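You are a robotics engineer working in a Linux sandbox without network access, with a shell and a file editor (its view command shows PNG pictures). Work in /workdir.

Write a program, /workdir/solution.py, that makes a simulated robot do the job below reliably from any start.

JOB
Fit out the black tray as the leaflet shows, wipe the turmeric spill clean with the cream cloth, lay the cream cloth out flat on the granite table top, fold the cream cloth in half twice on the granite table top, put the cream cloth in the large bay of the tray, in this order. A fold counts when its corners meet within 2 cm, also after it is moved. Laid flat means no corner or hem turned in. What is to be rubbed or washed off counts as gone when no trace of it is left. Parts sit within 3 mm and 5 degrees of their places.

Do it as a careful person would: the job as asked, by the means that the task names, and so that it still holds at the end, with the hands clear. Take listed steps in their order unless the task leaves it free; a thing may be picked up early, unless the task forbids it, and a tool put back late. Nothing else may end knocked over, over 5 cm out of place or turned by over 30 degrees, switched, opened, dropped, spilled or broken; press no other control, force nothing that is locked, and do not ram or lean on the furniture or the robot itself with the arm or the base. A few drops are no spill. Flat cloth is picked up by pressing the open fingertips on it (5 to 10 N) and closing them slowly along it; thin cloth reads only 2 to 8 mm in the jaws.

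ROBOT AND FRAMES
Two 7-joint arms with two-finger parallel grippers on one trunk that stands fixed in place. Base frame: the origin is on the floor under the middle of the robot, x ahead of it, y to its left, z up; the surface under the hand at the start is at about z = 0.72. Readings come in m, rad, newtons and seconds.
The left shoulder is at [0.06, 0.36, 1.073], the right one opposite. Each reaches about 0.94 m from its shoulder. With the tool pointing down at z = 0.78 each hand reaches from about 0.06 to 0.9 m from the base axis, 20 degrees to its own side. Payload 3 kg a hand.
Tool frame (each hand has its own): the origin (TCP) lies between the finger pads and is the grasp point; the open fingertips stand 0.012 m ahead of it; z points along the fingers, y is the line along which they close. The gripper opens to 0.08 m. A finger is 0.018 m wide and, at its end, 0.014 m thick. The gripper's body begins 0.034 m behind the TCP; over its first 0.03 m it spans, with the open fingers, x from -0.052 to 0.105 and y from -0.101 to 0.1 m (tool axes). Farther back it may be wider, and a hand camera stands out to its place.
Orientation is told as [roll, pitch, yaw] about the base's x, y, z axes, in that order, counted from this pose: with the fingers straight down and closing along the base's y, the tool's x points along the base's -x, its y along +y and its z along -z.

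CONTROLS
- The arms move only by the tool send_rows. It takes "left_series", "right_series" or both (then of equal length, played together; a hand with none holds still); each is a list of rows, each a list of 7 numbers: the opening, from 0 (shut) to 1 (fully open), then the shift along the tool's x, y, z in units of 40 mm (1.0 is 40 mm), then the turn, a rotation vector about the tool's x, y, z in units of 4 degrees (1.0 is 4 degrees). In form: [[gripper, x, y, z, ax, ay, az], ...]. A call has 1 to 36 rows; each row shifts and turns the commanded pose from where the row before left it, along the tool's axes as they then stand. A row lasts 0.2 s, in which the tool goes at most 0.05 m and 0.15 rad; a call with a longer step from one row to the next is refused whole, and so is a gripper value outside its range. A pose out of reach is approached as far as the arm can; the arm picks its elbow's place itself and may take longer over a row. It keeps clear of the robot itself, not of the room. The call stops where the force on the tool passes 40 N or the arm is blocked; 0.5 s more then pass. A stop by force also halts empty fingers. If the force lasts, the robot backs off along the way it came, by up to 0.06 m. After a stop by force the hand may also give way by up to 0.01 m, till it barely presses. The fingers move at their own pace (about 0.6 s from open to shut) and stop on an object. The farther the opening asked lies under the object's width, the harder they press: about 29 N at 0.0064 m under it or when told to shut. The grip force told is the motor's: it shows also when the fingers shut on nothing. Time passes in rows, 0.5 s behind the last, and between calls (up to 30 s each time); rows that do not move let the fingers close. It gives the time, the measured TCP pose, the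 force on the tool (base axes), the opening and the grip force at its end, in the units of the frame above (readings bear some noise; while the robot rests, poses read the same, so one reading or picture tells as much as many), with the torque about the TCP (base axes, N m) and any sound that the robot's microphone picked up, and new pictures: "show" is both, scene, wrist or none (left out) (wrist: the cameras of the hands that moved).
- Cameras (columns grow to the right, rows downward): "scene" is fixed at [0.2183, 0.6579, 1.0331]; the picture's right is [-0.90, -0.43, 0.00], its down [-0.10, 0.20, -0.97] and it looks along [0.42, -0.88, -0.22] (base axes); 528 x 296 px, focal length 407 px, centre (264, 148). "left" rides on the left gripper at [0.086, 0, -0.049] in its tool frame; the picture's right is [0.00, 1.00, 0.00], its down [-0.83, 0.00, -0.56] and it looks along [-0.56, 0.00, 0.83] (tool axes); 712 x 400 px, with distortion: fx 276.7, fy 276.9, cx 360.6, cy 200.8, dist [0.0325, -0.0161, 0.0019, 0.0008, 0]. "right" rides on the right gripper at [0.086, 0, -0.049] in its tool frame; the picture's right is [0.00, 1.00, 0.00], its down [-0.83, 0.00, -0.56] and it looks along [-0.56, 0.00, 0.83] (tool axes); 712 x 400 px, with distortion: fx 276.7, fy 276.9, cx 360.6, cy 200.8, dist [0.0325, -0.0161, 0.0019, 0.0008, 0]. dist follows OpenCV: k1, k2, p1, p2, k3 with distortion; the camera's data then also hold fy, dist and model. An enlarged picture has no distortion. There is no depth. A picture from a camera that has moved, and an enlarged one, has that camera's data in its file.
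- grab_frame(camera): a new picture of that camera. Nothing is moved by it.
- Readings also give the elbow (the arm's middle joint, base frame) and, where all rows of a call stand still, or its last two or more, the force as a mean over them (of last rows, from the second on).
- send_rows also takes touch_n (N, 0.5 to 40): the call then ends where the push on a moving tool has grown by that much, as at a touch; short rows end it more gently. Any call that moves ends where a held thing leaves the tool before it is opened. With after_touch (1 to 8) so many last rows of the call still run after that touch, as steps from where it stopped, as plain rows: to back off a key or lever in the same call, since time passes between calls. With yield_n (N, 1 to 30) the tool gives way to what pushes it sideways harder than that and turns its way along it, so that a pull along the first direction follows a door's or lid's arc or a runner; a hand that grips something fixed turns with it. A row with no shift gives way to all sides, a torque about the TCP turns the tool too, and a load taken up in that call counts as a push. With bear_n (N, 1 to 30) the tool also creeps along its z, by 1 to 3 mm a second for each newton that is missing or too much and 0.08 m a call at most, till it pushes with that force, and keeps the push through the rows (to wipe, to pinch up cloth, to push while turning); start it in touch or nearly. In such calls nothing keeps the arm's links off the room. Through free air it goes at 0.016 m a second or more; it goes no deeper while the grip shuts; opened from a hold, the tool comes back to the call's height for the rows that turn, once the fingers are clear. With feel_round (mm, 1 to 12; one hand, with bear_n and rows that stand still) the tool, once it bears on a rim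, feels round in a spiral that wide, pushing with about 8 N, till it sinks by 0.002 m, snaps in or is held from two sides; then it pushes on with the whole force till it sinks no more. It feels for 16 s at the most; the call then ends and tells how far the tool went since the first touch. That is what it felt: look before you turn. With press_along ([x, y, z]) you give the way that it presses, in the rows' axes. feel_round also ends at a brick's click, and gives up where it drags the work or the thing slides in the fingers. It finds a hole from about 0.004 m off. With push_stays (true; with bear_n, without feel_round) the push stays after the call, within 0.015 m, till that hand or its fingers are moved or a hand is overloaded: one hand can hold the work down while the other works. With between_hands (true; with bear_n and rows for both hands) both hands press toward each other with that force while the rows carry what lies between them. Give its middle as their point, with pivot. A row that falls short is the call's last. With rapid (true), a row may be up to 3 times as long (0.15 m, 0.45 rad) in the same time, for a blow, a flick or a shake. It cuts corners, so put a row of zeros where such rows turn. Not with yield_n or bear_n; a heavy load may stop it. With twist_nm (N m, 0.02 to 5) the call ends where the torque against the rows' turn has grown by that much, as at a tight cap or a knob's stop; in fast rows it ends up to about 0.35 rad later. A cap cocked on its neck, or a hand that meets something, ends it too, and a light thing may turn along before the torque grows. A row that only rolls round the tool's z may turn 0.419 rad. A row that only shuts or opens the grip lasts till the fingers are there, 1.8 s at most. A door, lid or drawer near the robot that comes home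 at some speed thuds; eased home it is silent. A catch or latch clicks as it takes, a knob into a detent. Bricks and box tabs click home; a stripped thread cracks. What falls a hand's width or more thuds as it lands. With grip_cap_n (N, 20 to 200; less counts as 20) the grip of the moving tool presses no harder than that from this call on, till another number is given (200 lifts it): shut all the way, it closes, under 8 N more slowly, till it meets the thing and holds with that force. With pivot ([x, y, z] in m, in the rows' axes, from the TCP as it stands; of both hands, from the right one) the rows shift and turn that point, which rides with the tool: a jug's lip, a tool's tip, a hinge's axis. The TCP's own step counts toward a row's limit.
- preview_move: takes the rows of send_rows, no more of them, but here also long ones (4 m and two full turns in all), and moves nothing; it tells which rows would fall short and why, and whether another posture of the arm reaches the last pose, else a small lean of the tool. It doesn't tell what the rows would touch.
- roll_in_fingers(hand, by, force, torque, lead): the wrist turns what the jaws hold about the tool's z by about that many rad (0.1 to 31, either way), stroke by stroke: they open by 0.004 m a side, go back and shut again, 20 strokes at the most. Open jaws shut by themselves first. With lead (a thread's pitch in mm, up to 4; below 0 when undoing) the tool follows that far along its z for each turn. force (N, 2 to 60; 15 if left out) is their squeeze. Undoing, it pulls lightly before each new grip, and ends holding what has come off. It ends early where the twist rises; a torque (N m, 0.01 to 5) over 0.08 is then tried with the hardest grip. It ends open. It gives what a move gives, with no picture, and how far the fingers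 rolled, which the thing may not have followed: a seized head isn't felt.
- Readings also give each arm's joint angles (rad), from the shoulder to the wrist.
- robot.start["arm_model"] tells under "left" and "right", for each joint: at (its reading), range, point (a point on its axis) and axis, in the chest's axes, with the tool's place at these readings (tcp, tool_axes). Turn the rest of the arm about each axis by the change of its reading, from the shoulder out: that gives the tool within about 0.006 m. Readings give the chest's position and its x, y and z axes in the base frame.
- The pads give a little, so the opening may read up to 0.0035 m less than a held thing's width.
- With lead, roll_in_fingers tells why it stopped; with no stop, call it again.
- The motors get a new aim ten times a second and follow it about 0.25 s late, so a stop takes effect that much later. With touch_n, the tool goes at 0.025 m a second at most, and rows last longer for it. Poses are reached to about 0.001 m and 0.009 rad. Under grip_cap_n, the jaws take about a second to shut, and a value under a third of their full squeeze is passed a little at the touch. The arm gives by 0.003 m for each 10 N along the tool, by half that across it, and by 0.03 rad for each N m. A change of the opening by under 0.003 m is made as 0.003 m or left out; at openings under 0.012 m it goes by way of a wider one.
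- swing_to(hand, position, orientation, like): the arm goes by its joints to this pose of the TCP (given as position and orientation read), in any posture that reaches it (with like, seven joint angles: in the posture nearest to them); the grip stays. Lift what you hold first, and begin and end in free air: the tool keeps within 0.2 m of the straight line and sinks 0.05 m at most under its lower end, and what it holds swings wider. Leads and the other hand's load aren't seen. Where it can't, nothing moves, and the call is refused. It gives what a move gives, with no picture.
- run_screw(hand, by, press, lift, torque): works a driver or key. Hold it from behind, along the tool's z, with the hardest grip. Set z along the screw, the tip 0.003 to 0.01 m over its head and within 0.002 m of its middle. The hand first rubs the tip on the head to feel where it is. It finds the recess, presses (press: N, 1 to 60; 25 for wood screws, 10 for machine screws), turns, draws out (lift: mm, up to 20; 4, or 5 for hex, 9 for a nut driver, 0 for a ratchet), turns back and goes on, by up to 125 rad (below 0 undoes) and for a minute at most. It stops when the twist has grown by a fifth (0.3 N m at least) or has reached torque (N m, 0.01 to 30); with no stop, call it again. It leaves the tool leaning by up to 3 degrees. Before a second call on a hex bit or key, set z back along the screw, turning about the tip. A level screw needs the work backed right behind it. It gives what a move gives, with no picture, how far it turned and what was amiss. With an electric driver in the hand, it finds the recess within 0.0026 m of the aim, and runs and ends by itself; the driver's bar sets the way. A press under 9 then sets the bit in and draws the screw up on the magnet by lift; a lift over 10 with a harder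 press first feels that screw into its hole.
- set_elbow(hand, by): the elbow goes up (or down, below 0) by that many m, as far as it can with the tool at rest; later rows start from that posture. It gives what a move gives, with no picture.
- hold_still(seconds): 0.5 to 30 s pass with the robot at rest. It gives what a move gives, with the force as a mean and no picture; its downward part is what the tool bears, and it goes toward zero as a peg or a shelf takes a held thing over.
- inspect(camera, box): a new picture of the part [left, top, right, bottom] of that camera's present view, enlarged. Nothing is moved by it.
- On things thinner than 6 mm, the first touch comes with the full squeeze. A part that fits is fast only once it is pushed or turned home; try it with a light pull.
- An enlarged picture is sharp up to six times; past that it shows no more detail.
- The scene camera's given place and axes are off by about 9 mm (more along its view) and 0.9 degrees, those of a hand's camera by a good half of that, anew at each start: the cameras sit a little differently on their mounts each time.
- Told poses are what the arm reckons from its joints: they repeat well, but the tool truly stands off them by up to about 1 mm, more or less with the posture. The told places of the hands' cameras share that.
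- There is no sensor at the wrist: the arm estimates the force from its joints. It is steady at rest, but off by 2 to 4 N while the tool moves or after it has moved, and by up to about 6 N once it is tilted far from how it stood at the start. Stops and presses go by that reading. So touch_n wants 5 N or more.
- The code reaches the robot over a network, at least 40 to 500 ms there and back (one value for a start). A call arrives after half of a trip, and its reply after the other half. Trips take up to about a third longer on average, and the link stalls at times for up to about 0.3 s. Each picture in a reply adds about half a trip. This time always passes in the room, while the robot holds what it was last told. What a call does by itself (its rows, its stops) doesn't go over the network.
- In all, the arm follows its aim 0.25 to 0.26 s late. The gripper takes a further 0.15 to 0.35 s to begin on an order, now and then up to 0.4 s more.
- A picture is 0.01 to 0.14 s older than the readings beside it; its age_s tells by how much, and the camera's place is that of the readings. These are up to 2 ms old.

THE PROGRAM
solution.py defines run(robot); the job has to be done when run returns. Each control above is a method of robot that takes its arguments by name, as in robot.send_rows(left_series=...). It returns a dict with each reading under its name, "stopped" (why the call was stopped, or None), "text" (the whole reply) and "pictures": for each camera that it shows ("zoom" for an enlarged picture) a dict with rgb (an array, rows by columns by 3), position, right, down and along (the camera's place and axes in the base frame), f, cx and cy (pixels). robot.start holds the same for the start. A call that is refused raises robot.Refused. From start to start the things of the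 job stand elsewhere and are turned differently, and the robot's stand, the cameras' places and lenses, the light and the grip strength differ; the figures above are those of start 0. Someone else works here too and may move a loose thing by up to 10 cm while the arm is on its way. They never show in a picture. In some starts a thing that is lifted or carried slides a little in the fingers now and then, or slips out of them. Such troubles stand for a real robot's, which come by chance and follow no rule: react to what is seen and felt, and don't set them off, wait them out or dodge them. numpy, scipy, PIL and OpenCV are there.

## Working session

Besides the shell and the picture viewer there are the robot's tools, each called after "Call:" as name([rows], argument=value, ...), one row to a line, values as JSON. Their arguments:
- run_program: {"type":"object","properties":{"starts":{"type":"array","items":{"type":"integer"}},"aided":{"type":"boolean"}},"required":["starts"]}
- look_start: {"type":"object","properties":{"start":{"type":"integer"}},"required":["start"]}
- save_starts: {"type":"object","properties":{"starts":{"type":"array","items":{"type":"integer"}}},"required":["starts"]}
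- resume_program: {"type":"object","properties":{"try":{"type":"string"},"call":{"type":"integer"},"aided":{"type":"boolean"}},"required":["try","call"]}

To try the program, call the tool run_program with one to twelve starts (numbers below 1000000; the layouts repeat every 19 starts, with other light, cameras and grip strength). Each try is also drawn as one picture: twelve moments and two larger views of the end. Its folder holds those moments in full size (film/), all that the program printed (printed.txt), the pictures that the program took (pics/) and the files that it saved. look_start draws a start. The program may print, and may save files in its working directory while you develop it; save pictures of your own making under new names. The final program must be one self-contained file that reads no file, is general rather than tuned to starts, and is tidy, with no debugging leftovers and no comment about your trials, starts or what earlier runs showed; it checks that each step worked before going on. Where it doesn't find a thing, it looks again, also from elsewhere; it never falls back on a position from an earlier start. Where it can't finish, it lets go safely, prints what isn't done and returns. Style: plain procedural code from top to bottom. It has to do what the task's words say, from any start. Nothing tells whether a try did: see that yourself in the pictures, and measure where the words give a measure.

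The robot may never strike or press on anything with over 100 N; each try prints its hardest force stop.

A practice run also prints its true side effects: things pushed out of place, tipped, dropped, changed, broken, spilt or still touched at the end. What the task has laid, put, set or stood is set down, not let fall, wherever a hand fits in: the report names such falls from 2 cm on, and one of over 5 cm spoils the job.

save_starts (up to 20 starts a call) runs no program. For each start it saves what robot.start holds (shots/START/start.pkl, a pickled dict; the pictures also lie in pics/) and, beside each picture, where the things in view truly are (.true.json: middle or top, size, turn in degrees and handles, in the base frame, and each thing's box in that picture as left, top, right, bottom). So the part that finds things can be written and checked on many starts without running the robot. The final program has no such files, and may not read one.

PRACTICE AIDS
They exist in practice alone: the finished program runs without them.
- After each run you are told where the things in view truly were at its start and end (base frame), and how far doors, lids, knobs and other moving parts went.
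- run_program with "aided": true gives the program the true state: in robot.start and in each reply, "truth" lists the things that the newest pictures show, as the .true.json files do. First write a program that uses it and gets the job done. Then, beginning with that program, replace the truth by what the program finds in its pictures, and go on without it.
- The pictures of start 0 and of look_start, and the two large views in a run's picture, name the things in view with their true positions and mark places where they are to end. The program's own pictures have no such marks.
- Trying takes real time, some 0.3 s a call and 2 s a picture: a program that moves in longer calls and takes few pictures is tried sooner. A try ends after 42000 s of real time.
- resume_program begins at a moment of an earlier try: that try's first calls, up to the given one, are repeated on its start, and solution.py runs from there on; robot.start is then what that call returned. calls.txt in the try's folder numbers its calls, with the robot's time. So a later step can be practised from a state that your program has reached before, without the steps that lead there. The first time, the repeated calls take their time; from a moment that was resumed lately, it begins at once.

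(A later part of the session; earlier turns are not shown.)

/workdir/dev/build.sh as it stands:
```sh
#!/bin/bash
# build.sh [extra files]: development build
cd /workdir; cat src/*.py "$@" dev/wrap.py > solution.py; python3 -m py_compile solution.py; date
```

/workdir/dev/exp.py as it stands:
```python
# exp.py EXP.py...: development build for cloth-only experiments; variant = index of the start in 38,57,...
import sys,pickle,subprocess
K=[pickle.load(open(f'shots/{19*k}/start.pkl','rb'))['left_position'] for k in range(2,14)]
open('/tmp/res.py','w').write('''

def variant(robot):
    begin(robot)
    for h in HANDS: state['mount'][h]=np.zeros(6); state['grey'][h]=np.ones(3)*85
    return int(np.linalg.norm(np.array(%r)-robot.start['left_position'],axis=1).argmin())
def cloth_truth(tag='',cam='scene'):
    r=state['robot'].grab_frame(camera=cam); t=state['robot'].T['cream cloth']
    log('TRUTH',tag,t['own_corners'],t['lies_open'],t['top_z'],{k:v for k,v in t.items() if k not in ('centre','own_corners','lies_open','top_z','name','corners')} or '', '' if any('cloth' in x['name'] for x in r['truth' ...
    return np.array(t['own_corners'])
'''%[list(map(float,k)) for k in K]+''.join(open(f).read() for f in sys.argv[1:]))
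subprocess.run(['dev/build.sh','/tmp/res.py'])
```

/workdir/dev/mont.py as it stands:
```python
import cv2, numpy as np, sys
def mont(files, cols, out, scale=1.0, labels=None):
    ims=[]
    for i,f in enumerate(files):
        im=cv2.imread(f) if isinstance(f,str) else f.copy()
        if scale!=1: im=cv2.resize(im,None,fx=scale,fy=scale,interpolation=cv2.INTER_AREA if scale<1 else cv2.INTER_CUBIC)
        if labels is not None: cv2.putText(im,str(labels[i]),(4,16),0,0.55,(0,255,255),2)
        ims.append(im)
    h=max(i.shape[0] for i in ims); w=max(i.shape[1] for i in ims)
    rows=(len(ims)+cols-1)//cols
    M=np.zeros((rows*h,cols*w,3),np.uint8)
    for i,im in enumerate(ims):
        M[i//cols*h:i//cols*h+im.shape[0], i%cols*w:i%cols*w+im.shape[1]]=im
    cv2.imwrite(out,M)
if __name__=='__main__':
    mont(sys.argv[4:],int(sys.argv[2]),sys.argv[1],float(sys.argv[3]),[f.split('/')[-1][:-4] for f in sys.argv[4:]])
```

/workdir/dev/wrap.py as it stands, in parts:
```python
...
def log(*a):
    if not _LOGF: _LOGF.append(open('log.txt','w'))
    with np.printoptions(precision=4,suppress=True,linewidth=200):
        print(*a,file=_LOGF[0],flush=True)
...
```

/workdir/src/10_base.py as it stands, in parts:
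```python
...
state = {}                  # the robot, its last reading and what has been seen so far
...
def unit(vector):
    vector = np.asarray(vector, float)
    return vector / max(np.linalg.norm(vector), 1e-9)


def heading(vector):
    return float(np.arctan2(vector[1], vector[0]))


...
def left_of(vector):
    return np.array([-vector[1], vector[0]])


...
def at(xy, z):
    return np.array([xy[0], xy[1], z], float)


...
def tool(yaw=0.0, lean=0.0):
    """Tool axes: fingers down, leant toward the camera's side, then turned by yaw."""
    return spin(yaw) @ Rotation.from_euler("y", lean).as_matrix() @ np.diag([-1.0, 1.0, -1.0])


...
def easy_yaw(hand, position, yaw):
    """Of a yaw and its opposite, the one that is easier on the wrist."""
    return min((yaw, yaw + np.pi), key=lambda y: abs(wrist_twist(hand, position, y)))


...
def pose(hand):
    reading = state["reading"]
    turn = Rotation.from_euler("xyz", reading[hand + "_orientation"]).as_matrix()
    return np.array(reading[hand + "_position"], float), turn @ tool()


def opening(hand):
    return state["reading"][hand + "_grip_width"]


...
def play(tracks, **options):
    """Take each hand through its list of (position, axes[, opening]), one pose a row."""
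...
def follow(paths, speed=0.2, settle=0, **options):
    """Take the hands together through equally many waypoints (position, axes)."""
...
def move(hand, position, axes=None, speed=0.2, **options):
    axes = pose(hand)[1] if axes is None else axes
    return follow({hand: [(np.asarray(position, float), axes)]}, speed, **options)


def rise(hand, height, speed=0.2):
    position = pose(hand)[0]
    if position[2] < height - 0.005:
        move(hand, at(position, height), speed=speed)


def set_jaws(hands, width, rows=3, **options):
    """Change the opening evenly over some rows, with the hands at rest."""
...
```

Call:
run_program(starts=[38,57,76,95,114,133,152,171,190,209,228,247], aided=true)

```text
start 38: the program ran to its end; ended at 33 s after 18 calls; force stops 0; side effects: none; picture: runs/011_start38/film.png
truly, at the start (base frame, m): yellow rack middle [0.742, -0.272, 0.734], turned -100.0 degrees; white soap tub middle [0.706, -0.069, 0.742], turned -57.0 degrees; green scourer middle [0.601, -0.287, 0.73], turned 88.0 degrees; cream cloth middle [0.582, 0.195, 0.725], its own corners [[0.594, 0.227, 0.725], [0.382, 0.143, 0.724], [0.515, 0.233, 0.722], [0.785, 0.244, 0.721]], 57% lying open; turmeric spill middle [0.59, -0.15, 0.72], turned -90.0 degrees; granite table top top [0.65, -0.15, 0.72], turned -90.0 degrees; large bay of the tray top [0.603, -0.485, 0.724], turned -90.0 degrees; black tray middle [0.645, -0.485, 0.733], turned -90.0 degrees
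truly, at the end (base frame, m): yellow rack middle [0.742, -0.272, 0.734], turned -100.0 degrees; white soap tub middle [0.706, -0.069, 0.742], turned -57.0 degrees; green scourer middle [0.601, -0.287, 0.73], turned 88.0 degrees; cream cloth middle [0.479, 0.37, 0.732], its own corners [[0.429, 0.414, 0.721], [0.288, 0.381, 0.721], [0.581, 0.316, 0.725], [0.674, 0.396, 0.724]], 55% lying open; turmeric spill middle [0.59, -0.15, 0.72], turned -90.0 degrees; granite table top top [0.65, -0.15, 0.72], turned -90.0 degrees; large bay of the tray top [0.603, -0.485, 0.724], turned -90.0 degrees; black tray middle [0.645, -0.485, 0.733], turned -90.0 degrees

start 57: the program ran to its end; ended at 27 s after 18 calls; force stops 0; side effects: none; picture: runs/011_start57/film.png
truly, at the start (base frame, m): yellow rack middle [0.742, -0.272, 0.734], turned -100.0 degrees; white soap tub middle [0.706, -0.069, 0.742], turned -57.0 degrees; green scourer middle [0.601, -0.287, 0.73], turned 88.0 degrees; cream cloth middle [0.582, 0.195, 0.725], its own corners [[0.594, 0.227, 0.725], [0.382, 0.143, 0.724], [0.515, 0.233, 0.722], [0.785, 0.244, 0.721]], 57% lying open; turmeric spill middle [0.59, -0.15, 0.72], turned -90.0 degrees; granite table top top [0.65, -0.15, 0.72], turned -90.0 degrees; large bay of the tray top [0.602, -0.485, 0.724], turned -90.0 degrees; black tray middle [0.645, -0.485, 0.733], turned -90.0 degrees
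truly, at the end (base frame, m): yellow rack middle [0.742, -0.272, 0.734], turned -100.0 degrees; white soap tub middle [0.706, -0.069, 0.742], turned -57.0 degrees; green scourer middle [0.601, -0.287, 0.73], turned 88.0 degrees; cream cloth middle [0.482, 0.384, 0.729], its own corners [[0.42, 0.401, 0.721], [0.317, 0.37, 0.721], [0.609, 0.312, 0.737], [0.673, 0.402, 0.724]], 56% lying open; turmeric spill middle [0.59, -0.15, 0.72], turned -90.0 degrees; granite table top top [0.65, -0.15, 0.72], turned -90.0 degrees; large bay of the tray top [0.602, -0.485, 0.724], turned -90.0 degrees; black tray middle [0.645, -0.485, 0.733], turned -90.0 degrees

start 76: the program ran to its end; ended at 30 s after 18 calls; force stops 0; side effects: none; picture: runs/011_start76/film.png
truly, at the start (base frame, m): yellow rack middle [0.742, -0.272, 0.734], turned -100.0 degrees; white soap tub middle [0.706, -0.069, 0.742], turned -57.0 degrees; green scourer middle [0.601, -0.287, 0.73], turned 88.0 degrees; cream cloth middle [0.582, 0.195, 0.725], its own corners [[0.594, 0.227, 0.725], [0.382, 0.143, 0.724], [0.515, 0.233, 0.722], [0.785, 0.244, 0.721]], 57% lying open; turmeric spill middle [0.59, -0.15, 0.72], turned -90.0 degrees; granite table top top [0.65, -0.15, 0.72], turned -90.0 degrees; large bay of the tray top [0.603, -0.485, 0.724], turned -90.0 degrees; black tray middle [0.645, -0.485, 0.733], turned -90.0 degrees
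truly, at the end (base frame, m): yellow rack middle [0.742, -0.272, 0.734], turned -100.0 degrees; white soap tub middle [0.706, -0.069, 0.742], turned -57.0 degrees; green scourer middle [0.601, -0.287, 0.73], turned 88.0 degrees; cream cloth middle [0.489, 0.368, 0.731], its own corners [[0.419, 0.42, 0.721], [0.286, 0.369, 0.721], [0.605, 0.236, 0.721], [0.679, 0.455, 0.725]], 54% lying open; turmeric spill middle [0.59, -0.15, 0.72], turned -90.0 degrees; granite table top top [0.65, -0.15, 0.72], turned -90.0 degrees; large bay of the tray top [0.603, -0.485, 0.724], turned -90.0 degrees; black tray middle [0.645, -0.485, 0.733], turned -90.0 degrees

start 95: the program ran to its end; ended at 25 s after 18 calls; force stops 0; side effects: none; picture: runs/011_start95/film.png
truly, at the start (base frame, m): yellow rack middle [0.742, -0.272, 0.734], turned -100.0 degrees; white soap tub middle [0.706, -0.069, 0.742], turned -57.0 degrees; green scourer middle [0.601, -0.287, 0.73], turned 88.0 degrees; cream cloth middle [0.582, 0.195, 0.725], its own corners [[0.594, 0.227, 0.725], [0.382, 0.143, 0.724], [0.515, 0.233, 0.722], [0.785, 0.244, 0.721]], 57% lying open; turmeric spill middle [0.59, -0.15, 0.72], turned -90.0 degrees; granite table top top [0.65, -0.15, 0.72], turned -90.0 degrees; large bay of the tray top [0.602, -0.485, 0.724], turned -90.0 degrees; black tray middle [0.645, -0.485, 0.733], turned -90.0 degrees
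truly, at the end (base frame, m): yellow rack middle [0.742, -0.272, 0.734], turned -100.0 degrees; white soap tub middle [0.706, -0.069, 0.742], turned -57.0 degrees; green scourer middle [0.601, -0.287, 0.73], turned 88.0 degrees; cream cloth middle [0.479, 0.37, 0.731], its own corners [[0.429, 0.364, 0.721], [0.318, 0.341, 0.721], [0.605, 0.379, 0.732], [0.644, 0.377, 0.723]], 39% lying open; turmeric spill middle [0.59, -0.15, 0.72], turned -90.0 degrees; granite table top top [0.65, -0.15, 0.72], turned -90.0 degrees; large bay of the tray top [0.602, -0.485, 0.724], turned -90.0 degrees; black tray middle [0.645, -0.485, 0.733], turned -90.0 degrees

start 114: the program ran to its end; ended at 32 s after 18 calls; force stops 0; side effects: none; picture: runs/011_start114/film.png
truly, at the start (base frame, m): yellow rack middle [0.742, -0.272, 0.734], turned -100.0 degrees; white soap tub middle [0.706, -0.069, 0.742], turned -57.0 degrees; green scourer middle [0.601, -0.287, 0.73], turned 88.0 degrees; cream cloth middle [0.582, 0.195, 0.725], its own corners [[0.594, 0.227, 0.725], [0.382, 0.143, 0.724], [0.515, 0.233, 0.722], [0.785, 0.244, 0.721]], 57% lying open; turmeric spill middle [0.59, -0.15, 0.72], turned -90.0 degrees; granite table top top [0.65, -0.15, 0.72], turned -90.0 degrees; large bay of the tray top [0.603, -0.485, 0.724], turned -90.0 degrees; black tray middle [0.645, -0.485, 0.733], turned -90.0 degrees; leaflet middle [0.934, -0.135, 0.853], turned -96.0 degrees
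truly, at the end (base frame, m): yellow rack middle [0.742, -0.272, 0.734], turned -100.0 degrees; white soap tub middle [0.706, -0.069, 0.742], turned -57.0 degrees; green scourer middle [0.601, -0.287, 0.73], turned 88.0 degrees; cream cloth middle [0.463, 0.355, 0.737], its own corners [[0.446, 0.346, 0.733], [0.266, 0.367, 0.73], [0.434, 0.362, 0.721], [0.669, 0.356, 0.722]], 37% lying open; turmeric spill middle [0.59, -0.15, 0.72], turned -90.0 degrees; granite table top top [0.65, -0.15, 0.72], turned -90.0 degrees; large bay of the tray top [0.603, -0.485, 0.724], turned -90.0 degrees; black tray middle [0.645, -0.485, 0.733], turned -90.0 degrees

start 133: the program ran to its end; ended at 30 s after 18 calls; force stops 0; side effects: none; picture: runs/011_start133/film.png
truly, at the start (base frame, m): yellow rack middle [0.742, -0.272, 0.734], turned -100.0 degrees; white soap tub middle [0.706, -0.069, 0.742], turned -57.0 degrees; green scourer middle [0.601, -0.287, 0.73], turned 88.0 degrees; cream cloth middle [0.582, 0.195, 0.725], its own corners [[0.594, 0.227, 0.725], [0.382, 0.143, 0.724], [0.515, 0.233, 0.722], [0.785, 0.244, 0.721]], 57% lying open; turmeric spill middle [0.59, -0.15, 0.72], turned -90.0 degrees; granite table top top [0.65, -0.15, 0.72], turned -90.0 degrees; large bay of the tray top [0.602, -0.485, 0.724], turned -90.0 degrees; black tray middle [0.645, -0.485, 0.733], turned -90.0 degrees; leaflet middle [0.934, -0.135, 0.853], turned -96.0 degrees
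truly, at the end (base frame, m): yellow rack middle [0.742, -0.272, 0.734], turned -100.0 degrees; white soap tub middle [0.706, -0.069, 0.742], turned -57.0 degrees; green scourer middle [0.601, -0.287, 0.73], turned 88.0 degrees; cream cloth middle [0.504, 0.329, 0.731], its own corners [[0.586, 0.365, 0.724], [0.341, 0.342, 0.721], [0.61, 0.409, 0.721], [0.624, 0.28, 0.721]], 37% lying open; turmeric spill middle [0.59, -0.15, 0.72], turned -90.0 degrees; granite table top top [0.65, -0.15, 0.72], turned -90.0 degrees; large bay of the tray top [0.602, -0.485, 0.724], turned -90.0 degrees; black tray middle [0.645, -0.485, 0.733], turned -90.0 degrees

start 152: the program ran to its end; ended at 30 s after 18 calls; force stops 0; side effects: none; picture: runs/011_start152/film.png
truly, at the start (base frame, m): yellow rack middle [0.742, -0.272, 0.734], turned -100.0 degrees; white soap tub middle [0.706, -0.069, 0.742], turned -57.0 degrees; green scourer middle [0.601, -0.287, 0.73], turned 88.0 degrees; cream cloth middle [0.582, 0.195, 0.725], its own corners [[0.594, 0.227, 0.725], [0.382, 0.143, 0.724], [0.515, 0.233, 0.722], [0.785, 0.244, 0.721]], 57% lying open; turmeric spill middle [0.59, -0.15, 0.72], turned -90.0 degrees; granite table top top [0.65, -0.15, 0.72], turned -90.0 degrees; large bay of the tray top [0.603, -0.485, 0.724], turned -90.0 degrees; black tray middle [0.645, -0.485, 0.733], turned -90.0 degrees
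truly, at the end (base frame, m): yellow rack middle [0.742, -0.272, 0.734], turned -100.0 degrees; white soap tub middle [0.706, -0.069, 0.742], turned -57.0 degrees; green scourer middle [0.601, -0.287, 0.73], turned 88.0 degrees; cream cloth middle [0.5, 0.378, 0.728], its own corners [[0.541, 0.426, 0.735], [0.304, 0.379, 0.732], [0.629, 0.344, 0.723], [0.682, 0.393, 0.725]], 53% lying open; turmeric spill middle [0.59, -0.15, 0.72], turned -90.0 degrees; granite table top top [0.65, -0.15, 0.72], turned -90.0 degrees; large bay of the tray top [0.603, -0.485, 0.724], turned -90.0 degrees; black tray middle [0.645, -0.485, 0.733], turned -90.0 degrees

start 171: the program ran to its end; ended at 26 s after 18 calls; force stops 0; side effects: none; picture: runs/011_start171/film.png
truly, at the start (base frame, m): yellow rack middle [0.742, -0.272, 0.734], turned -100.0 degrees; white soap tub middle [0.706, -0.069, 0.742], turned -57.0 degrees; green scourer middle [0.601, -0.287, 0.73], turned 88.0 degrees; cream cloth middle [0.582, 0.195, 0.725], its own corners [[0.594, 0.227, 0.725], [0.382, 0.143, 0.724], [0.515, 0.233, 0.722], [0.785, 0.244, 0.721]], 57% lying open; turmeric spill middle [0.59, -0.15, 0.72], turned -90.0 degrees; granite table top top [0.65, -0.15, 0.72], turned -90.0 degrees; large bay of the tray top [0.602, -0.485, 0.724], turned -90.0 degrees; black tray middle [0.645, -0.485, 0.733], turned -90.0 degrees
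truly, at the end (base frame, m): yellow rack middle [0.742, -0.272, 0.734], turned -100.0 degrees; white soap tub middle [0.706, -0.069, 0.742], turned -57.0 degrees; green scourer middle [0.601, -0.287, 0.73], turned 88.0 degrees; cream cloth middle [0.499, 0.367, 0.735], its own corners [[0.443, 0.435, 0.721], [0.312, 0.376, 0.731], [0.606, 0.314, 0.731], [0.674, 0.372, 0.727]], 39% lying open; turmeric spill middle [0.59, -0.15, 0.72], turned -90.0 degrees; granite table top top [0.65, -0.15, 0.72], turned -90.0 degrees; large bay of the tray top [0.602, -0.485, 0.724], turned -90.0 degrees; black tray middle [0.645, -0.485, 0.733], turned -90.0 degrees

start 190: the program ran to its end; ended at 9 s after 8 calls; force stops 1, the hardest at 50 N; side effects: none; picture: runs/011_start190/film.png
truly, at the start (base frame, m): yellow rack middle [0.742, -0.272, 0.734], turned -100.0 degrees; white soap tub middle [0.706, -0.069, 0.742], turned -57.0 degrees; green scourer middle [0.601, -0.287, 0.73], turned 88.0 degrees; cream cloth middle [0.582, 0.195, 0.725], its own corners [[0.594, 0.227, 0.725], [0.382, 0.143, 0.724], [0.515, 0.233, 0.722], [0.785, 0.244, 0.721]], 57% lying open; turmeric spill middle [0.59, -0.15, 0.72], turned -90.0 degrees; granite table top top [0.65, -0.15, 0.72], turned -90.0 degrees; large bay of the tray top [0.603, -0.485, 0.724], turned -90.0 degrees; black tray middle [0.645, -0.485, 0.733], turned -90.0 degrees
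truly, at the end (base frame, m): yellow rack middle [0.742, -0.272, 0.734], turned -100.0 degrees; white soap tub middle [0.706, -0.069, 0.742], turned -57.0 degrees; green scourer middle [0.601, -0.287, 0.73], turned 88.0 degrees; cream cloth middle [0.574, 0.193, 0.725], its own corners [[0.588, 0.225, 0.725], [0.372, 0.148, 0.723], [0.508, 0.232, 0.722], [0.777, 0.237, 0.721]], 57% lying open; turmeric spill middle [0.59, -0.15, 0.72], turned -90.0 degrees; granite table top top [0.65, -0.15, 0.72], turned -90.0 degrees; large bay of the tray top [0.603, -0.485, 0.724], turned -90.0 degrees; black tray middle [0.645, -0.485, 0.733], turned -90.0 degrees

start 209: the program ran to its end; ended at 29 s after 18 calls; force stops 0; side effects: none; picture: runs/011_start209/film.png
truly, at the start (base frame, m): yellow rack middle [0.742, -0.272, 0.734], turned -100.0 degrees; white soap tub middle [0.706, -0.069, 0.742], turned -57.0 degrees; green scourer middle [0.601, -0.287, 0.73], turned 88.0 degrees; cream cloth middle [0.582, 0.195, 0.725], its own corners [[0.594, 0.227, 0.725], [0.382, 0.143, 0.724], [0.515, 0.233, 0.722], [0.785, 0.244, 0.721]], 57% lying open; turmeric spill middle [0.59, -0.15, 0.72], turned -90.0 degrees; granite table top top [0.65, -0.15, 0.72], turned -90.0 degrees; large bay of the tray top [0.603, -0.485, 0.724], turned -90.0 degrees; black tray middle [0.645, -0.485, 0.733], turned -90.0 degrees
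truly, at the end (base frame, m): yellow rack middle [0.742, -0.272, 0.734], turned -100.0 degrees; white soap tub middle [0.706, -0.069, 0.742], turned -57.0 degrees; green scourer middle [0.601, -0.287, 0.73], turned 88.0 degrees; cream cloth middle [0.484, 0.381, 0.728], its own corners [[0.435, 0.365, 0.721], [0.298, 0.381, 0.722], [0.594, 0.241, 0.721], [0.685, 0.419, 0.723]], 64% lying open; turmeric spill middle [0.59, -0.15, 0.72], turned -90.0 degrees; granite table top top [0.65, -0.15, 0.72], turned -90.0 degrees; large bay of the tray top [0.603, -0.485, 0.724], turned -90.0 degrees; black tray middle [0.645, -0.485, 0.733], turned -90.0 degrees

start 228: the program ran to its end; ended at 29 s after 18 calls; force stops 0; side effects: none; picture: runs/011_start228/film.png
truly, at the start (base frame, m): yellow rack middle [0.742, -0.272, 0.734], turned -100.0 degrees; white soap tub middle [0.706, -0.069, 0.742], turned -57.0 degrees; green scourer middle [0.601, -0.287, 0.73], turned 88.0 degrees; cream cloth middle [0.582, 0.195, 0.725], its own corners [[0.594, 0.227, 0.725], [0.382, 0.143, 0.724], [0.515, 0.233, 0.722], [0.785, 0.244, 0.721]], 57% lying open; turmeric spill middle [0.59, -0.15, 0.72], turned -90.0 degrees; granite table top top [0.65, -0.15, 0.72], turned -90.0 degrees; large bay of the tray top [0.603, -0.485, 0.724], turned -90.0 degrees; black tray middle [0.645, -0.485, 0.733], turned -90.0 degrees
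truly, at the end (base frame, m): yellow rack middle [0.742, -0.272, 0.734], turned -100.0 degrees; white soap tub middle [0.706, -0.069, 0.742], turned -57.0 degrees; green scourer middle [0.601, -0.287, 0.73], turned 88.0 degrees; cream cloth middle [0.47, 0.37, 0.733], its own corners [[0.408, 0.411, 0.734], [0.278, 0.384, 0.723], [0.585, 0.365, 0.732], [0.624, 0.363, 0.725]], 48% lying open; turmeric spill middle [0.59, -0.15, 0.72], turned -90.0 degrees; granite table top top [0.65, -0.15, 0.72], turned -90.0 degrees; large bay of the tray top [0.603, -0.485, 0.724], turned -90.0 degrees; black tray middle [0.645, -0.485, 0.733], turned -90.0 degrees

start 247: the program ran to its end; ended at 33 s after 18 calls; force stops 0; side effects: none; picture: runs/011_start247/film.png
truly, at the start (base frame, m): yellow rack middle [0.742, -0.272, 0.734], turned -100.0 degrees; white soap tub middle [0.706, -0.069, 0.742], turned -57.0 degrees; green scourer middle [0.601, -0.287, 0.73], turned 88.0 degrees; cream cloth middle [0.582, 0.195, 0.725], its own corners [[0.594, 0.227, 0.725], [0.382, 0.143, 0.724], [0.515, 0.233, 0.722], [0.785, 0.244, 0.721]], 57% lying open; turmeric spill middle [0.59, -0.15, 0.72], turned -90.0 degrees; granite table top top [0.65, -0.15, 0.72], turned -90.0 degrees; large bay of the tray top [0.603, -0.485, 0.724], turned -90.0 degrees; black tray middle [0.645, -0.485, 0.733], turned -90.0 degrees
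truly, at the end (base frame, m): yellow rack middle [0.742, -0.272, 0.734], turned -100.0 degrees; white soap tub middle [0.706, -0.069, 0.742], turned -57.0 degrees; green scourer middle [0.601, -0.287, 0.73], turned 88.0 degrees; cream cloth middle [0.482, 0.376, 0.728], its own corners [[0.538, 0.438, 0.723], [0.3, 0.381, 0.725], [0.593, 0.295, 0.725], [0.651, 0.397, 0.724]], 56% lying open; turmeric spill middle [0.59, -0.15, 0.72], turned -90.0 degrees; granite table top top [0.65, -0.15, 0.72], turned -90.0 degrees; large bay of the tray top [0.603, -0.485, 0.724], turned -90.0 degrees; black tray middle [0.645, -0.485, 0.733], turned -90.0 degrees
```

```bash
cd /workdir && cat > dev/last.py <<'EOF'
# last.py RUN cam idx[,idx..] cols W [x0 y0 x1 y1]: the same picture(s) of every start of a run
import sys,glob,cv2,os; sys.path.insert(0,'dev')
from mont import mont
a=sys.argv
ims=[];L=[]
for d in sorted(glob.glob(f'runs/{a[1]}_*'),key=lambda d:int(d.split('start')[1])):
    fs=sorted(glob.glob(f'{d}/pics/*_{a[2]}*.png'),key=lambda f:int(os.path.basename(f).split('_')[0]))
    for i in a[3].split(','):
        if not -len(fs)<=int(i)<len(fs): continue
        im=cv2.imread(fs[int(i)])
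        if a[2][0]!='s': im=im[::-1,::-1]
        if len(a)>6: x0,y0,x1,y1=map(int,a[6:10]); im=im[y0:y1,x0:x1]
        W=int(a[5]); ims.append(cv2.resize(im,(W,W*im.shape[0]//im.shape[1]),interpolation=cv2.INTER_AREA)); L.append(d.split('start')[1]+':'+i)
mont(ims,int(a[4]),'view/a.png',1,L)
EOF
for s in 38 57 76 95 114 133 152 171 190 209 228 247; do grep -E "VARIANT|#4 |#5 |#7 |wall" runs/011_start$s/log.txt | sed 's/send_//; s/{.bear_n.: [0-9]*}//' | cut -c1-130; done; python3 dev/last.py 011 l 1 4 400 156 0 556 260; cp view/a.png view/b.png; python3 dev/last.py 011 l -1 6 280 206 40 506 400
```

```text
VARIANT 0 0.055 0 0.05 10 0 8
  #4 7.0   L [0.4374, 0.1427, 0.7338] [-0.004, 0.002, -1.573] F[-1.1, 3.4, 3.6] w0.05 
  #5 13.6   L [0.4369, 0.143, 0.7335] [0.0, -0.003, -1.57] F[-3.7, 1.6, 21.4] w0.0025 
  #7 15.6   L [0.467, 0.1422, 0.8184] [-0.002, -0.002, -1.57] F[-1.6, 1.3, -1.9] w0.0025 
wall 267.5726704597473
VARIANT 1 0.055 0 0.05 1 0 8
  #4 6.7   L [0.4376, 0.1428, 0.7336] [-0.002, -0.002, -1.575] F[0.7, 0.3, 2.5] w0.05 
  #5 9.3   L [0.4372, 0.1425, 0.7335] [0.002, -0.002, -1.576] F[-0.2, 0.2, 3.8] w0.0024 
  #7 11.1   L [0.4668, 0.143, 0.8184] [0.002, -0.004, -1.576] F[-1.5, 1.4, -1.2] w0.0024 
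wall 200.63689422607422
VARIANT 2 0.045 0 0.035 1 0 8
  #4 7.0   L [0.4273, 0.1429, 0.7343] [-0.002, -0.002, -1.572] F[0.2, -2.0, 4.0] w0.0347 
  #5 9.9   L [0.4272, 0.1428, 0.7346] [0.0, -0.002, -1.574] F[0.0, -0.9, 1.8] w0.0023 
  #7 12.0   L [0.4561, 0.1431, 0.8172] [-0.002, -0.002, -1.573] F[1.1, -1.1, -1.3] w0.0023 
wall 212.78293919563293
VARIANT 3 0.045 0 0.035 6 0 8
  #4 6.2   L [0.4278, 0.143, 0.7345] [0.002, -0.002, -1.576] F[-1.9, 0.9, 6.5] w0.0352 
  #5 9.0   L [0.4276, 0.1429, 0.7348] [0.001, -0.003, -1.571] F[0.6, -1.3, 3.9] w0.0022 
  #7 10.4   L [0.4568, 0.1427, 0.8169] [0.001, -0.002, -1.571] F[-0.1, 0.0, 1.6] w0.0022 
wall 215.87327694892883
VARIANT 4 0.06 1 0.05 1 0 8
  #4 5.9   L [0.4425, 0.1421, 0.734] [-0.002, 0.0, -0.007] F[0.1, 0.0, 3.9] w0.05 
  #5 12.1   L [0.443, 0.1416, 0.7339] [0.0, 0.003, -0.004] F[1.3, -0.2, 9.8] w0.003 
  #7 14.0   L [0.4711, 0.144, 0.8166] [0.0, 0.005, -0.004] F[-1.1, -0.9, -0.3] w0.0025 
wall 228.4499523639679
VARIANT 5 0.04 0 0.024 1 0 8
  #4 7.4   L [0.4229, 0.1431, 0.7338] [-0.002, -0.003, -1.578] F[-2.0, 0.5, 10.0] w0.024 
  #5 9.8   L [0.4227, 0.1433, 0.734] [0.0, -0.005, -1.578] F[0.6, 1.6, 7.0] w0.0018 
  #7 11.9   L [0.4518, 0.1425, 0.8175] [-0.002, -0.005, -1.578] F[0.3, -0.2, -0.5] w0.0018 
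wall 225.15530252456665
VARIANT 6 0.02 0 0.06 1 0.0 8
  #4 7.2   L [0.402, 0.1431, 0.7335] [0.007, -0.004, -1.571] F[0.1, -0.1, 4.5] w0.0601 
  #5 10.5   L [0.4022, 0.1429, 0.7335] [0.009, -0.007, -1.571] F[0.0, -0.9, 6.2] w0.0029 
  #7 12.6   L [0.4317, 0.1431, 0.8179] [0.005, -0.007, -1.571] F[0.6, 0.6, 1.1] w0.0029 
wall 202.6545798778534
VARIANT 7 0.02 0 0.06 1 0.025 8
  #4 6.2   L [0.4029, 0.1433, 0.7335] [0.021, 0.002, -1.568] F[-1.0, -1.0, 6.3] w0.06 
  #5 9.5   L [0.4037, 0.1428, 0.734] [0.027, 0.0, -1.571] F[1.1, -1.6, 7.7] w0.0027 
  #7 11.0   L [0.4311, 0.1439, 0.8161] [0.024, 0.0, -1.571] F[-0.2, -0.1, -0.7] w0.0027 
wall 188.46996450424194
VARIANT 8 0.065 0 0.07 1 0 8
  #4 6.4   L [0.4475, 0.1427, 0.7338] [-0.004, 0.0, -1.569] F[0.3, -1.4, 2.0] w0.0701 
  #5 7.6   L [0.4473, 0.1424, 0.7338] [-0.005, 0.002, -1.569] F[-0.6, -1.2, 1.3] w0.0504 stopped in row 1 (left hand): the force o
  #7 9.2   L [0.4768, 0.1427, 0.8201] [0.002, 0.004, -1.569] F[-1.6, 1.1, -2.5] w0.0  stops so far: 1, the hardest at 50 N
wall 96.36410331726074
VARIANT 9 0.055 0 0.05 1 0 5
  #4 6.5   L [0.4378, 0.1419, 0.734] [0.0, -0.002, -1.576] F[-1.1, 2.3, 3.0] w0.0501 
  #5 12.5   L [0.4378, 0.1424, 0.734] [0.002, -0.004, -1.576] F[-0.9, 0.7, 6.1] w0.0028 
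  #7 14.1   L [0.4661, 0.1435, 0.8187] [0.0, -0.002, -1.576] F[0.1, 0.8, -0.9] w0.0028 
wall 229.2255892753601
VARIANT 10 0.055 0 0.05 1 0 14
  #4 6.2   L [0.4381, 0.142, 0.7339] [-0.004, 0.003, -1.571] F[1.0, 1.4, 6.1] w0.0499 
  #5 12.2   L [0.4385, 0.1415, 0.7339] [0.0, 0.0, -1.576] F[0.6, 0.7, 6.8] w0.0029 
  #7 13.7   L [0.4656, 0.1434, 0.8153] [-0.002, 0.0, -1.574] F[-0.6, 1.8, -0.1] w0.0029 
wall 220.78135180473328
VARIANT 11 0.03 0 0.08 10 0.015 8
  #4 7.2   L [0.412, 0.1433, 0.7334] [0.016, -0.002, -1.576] F[-1.6, 0.7, 7.8] w0.08 
  #5 13.3   L [0.413, 0.1429, 0.7336] [0.021, -0.005, -1.567] F[1.4, -0.6, 8.0] w0.003 
  #7 15.3   L [0.4412, 0.1431, 0.8171] [0.017, -0.003, -1.569] F[-2.3, 0.4, 0.9] w0.003 
wall 232.28762197494507
```

View /workdir/view/b.png

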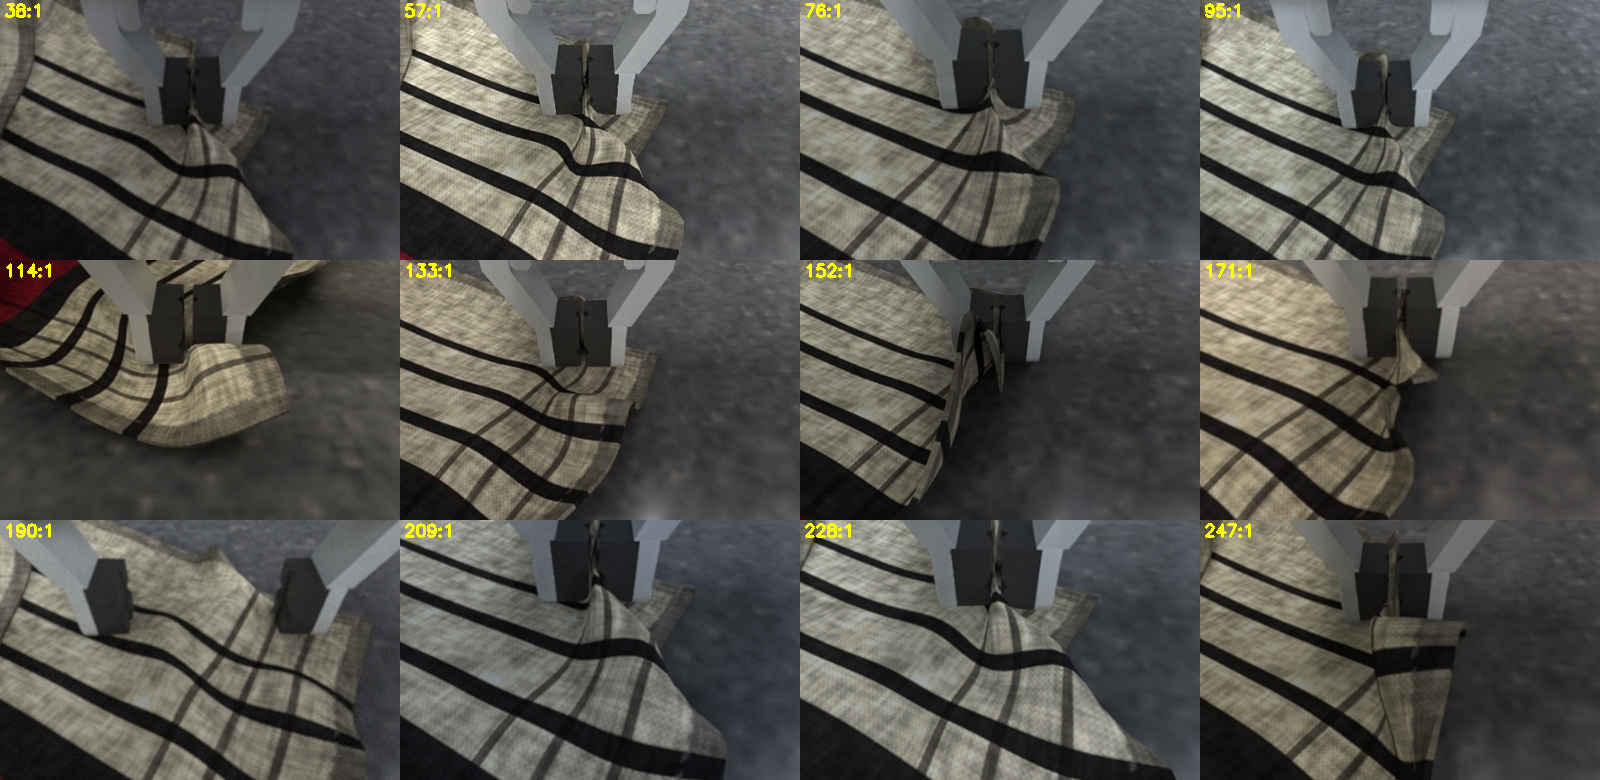

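View /workdir/view/a.png

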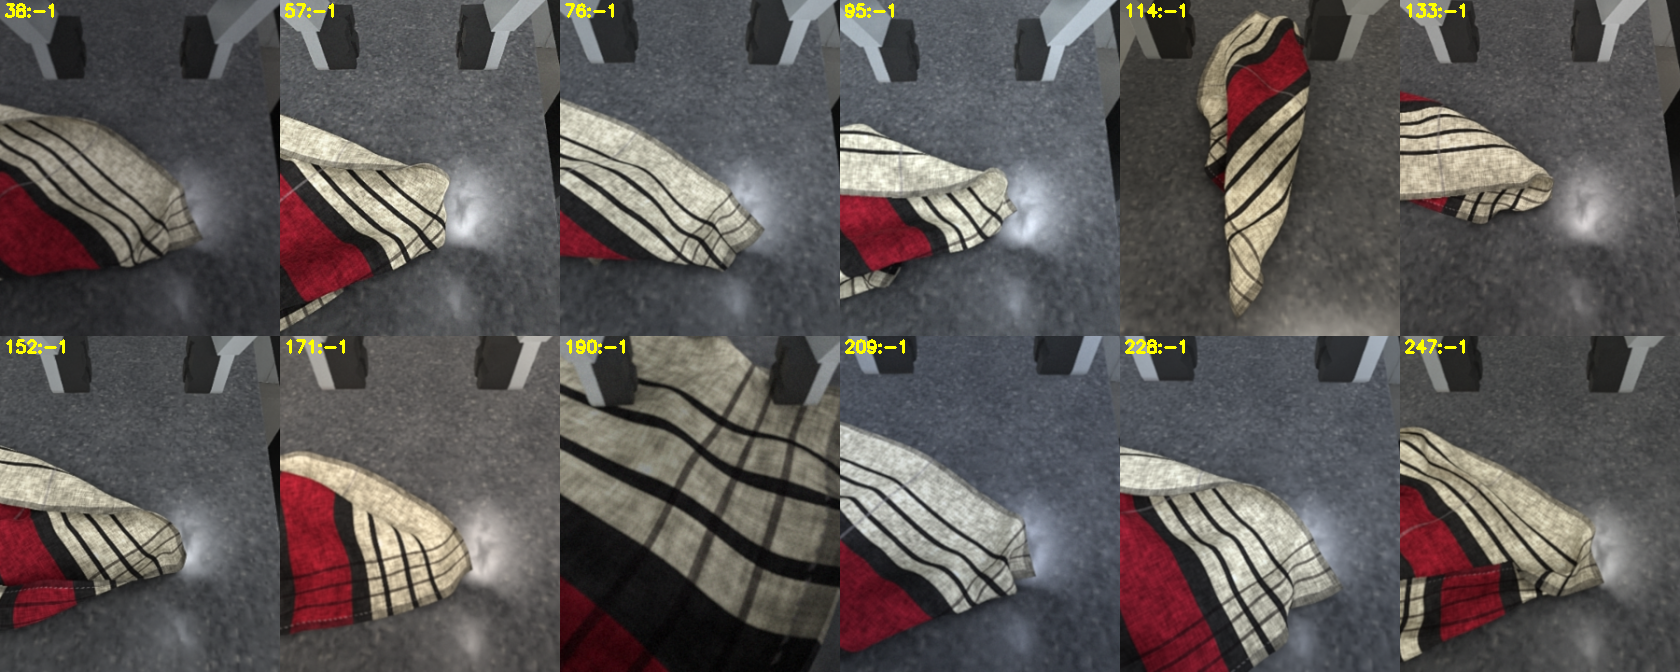

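```bash
cd /workdir && cat > dev/xl.py <<'EOF'
def pinch(G,w=0.05,rows=6,F=8,**kw):
    for h in G: state['grip'][h]=w; rise(h,0.79)
    follow({h:[(at(p,0.79),A)] for h,(p,A) in G.items()})
    follow({h:[(at(p,0.738),A)] for h,(p,A) in G.items()},speed=0.08)
    play({h:[pose(h)]*6 for h in G},bear_n=F)
    set_jaws(list(G),0.0,rows=rows,bear_n=F,**kw)
def tilted(A,d,a):
    "top of the tool leans toward d"
    return Rotation.from_rotvec(a*at(left_of(d),0)).as_matrix()@A
EOF
cat > dev/x5.py <<'EOF'
def unflap(h,c,target,p,close,w,F,roll,lean):
    d=unit(target-c)
    A=tool(easy_yaw(h,p,heading(close)+np.pi/2))
    pinch({h:(p,tilted(A,close,-roll))},w,max(3,int(w/0.006)),F); log('WIDTH',opening(h)); 
    q=target-np.linalg.norm(p-c)*d+0.02*d; L=np.linalg.norm(q-p)
    P=[(at(p+(q-p)*(1-np.cos(t))/2,0.745+0.3*L*np.sin(t)),tilted(A,d,lean*t/np.pi)) for t in np.linspace(0,np.pi,9)[1:]]
    follow({h:P[:3]},speed=0.15); cloth_truth('mid',h)
    follow({h:P[3:]},speed=0.15)
    set_jaws([h],0.04,rows=1); move(h,at(q+0.02*d,0.81),speed=0.12)
    move('left',(0.56,0.2,1.0),tool(0,0.3),settle=1)
    return cloth_truth('free',h)[:,:2]
def run(robot):
    v=variant(robot); h='left'
    c=cloth_truth()[:,:2]
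    off,w,F,roll,lean=[(0.03,0.016,4,0,0),(0.03,0.016,8,0,0.5),(0.033,0.024,3,0,0),(0.033,0.024,8,0,0.5),(0.038,0.035,3,0,0),(0.038,0.035,8,0,0.5),
        (0.045,0.05,5,0,0),(0.045,0.05,12,0,0.5),(0.01,0.04,3,0,0),(0.01,0.04,8,0.0,0.5),(0.01,0.04,5,0.02,0),(0.005,0.024,5,0.02,0.5)][v]
    log('VARIANT',v,off,w,F,roll,lean)
    m=(c[1]+c[3])/2; n=left_of(c[3]-m)
    c=unflap(h,c[2],m-n,c[2]+[off,-0.03],np.array([1.,0]),w,F,roll,lean)
    m=(c[1]+c[3])/2; n=left_of(c[3]-m)
    if np.linalg.norm(m+n-c[0])>0.04:
        d=unit(m+n-c[0])
        c=unflap(h,c[0],m+n,c[0]+(off+0.008)*d,d,w,F,roll,lean)
    robot.inspect(camera='left',box=[100,0,612,330])
EOF
python3 dev/exp.py dev/xl.py dev/x5.py
```

```text
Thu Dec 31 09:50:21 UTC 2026
```

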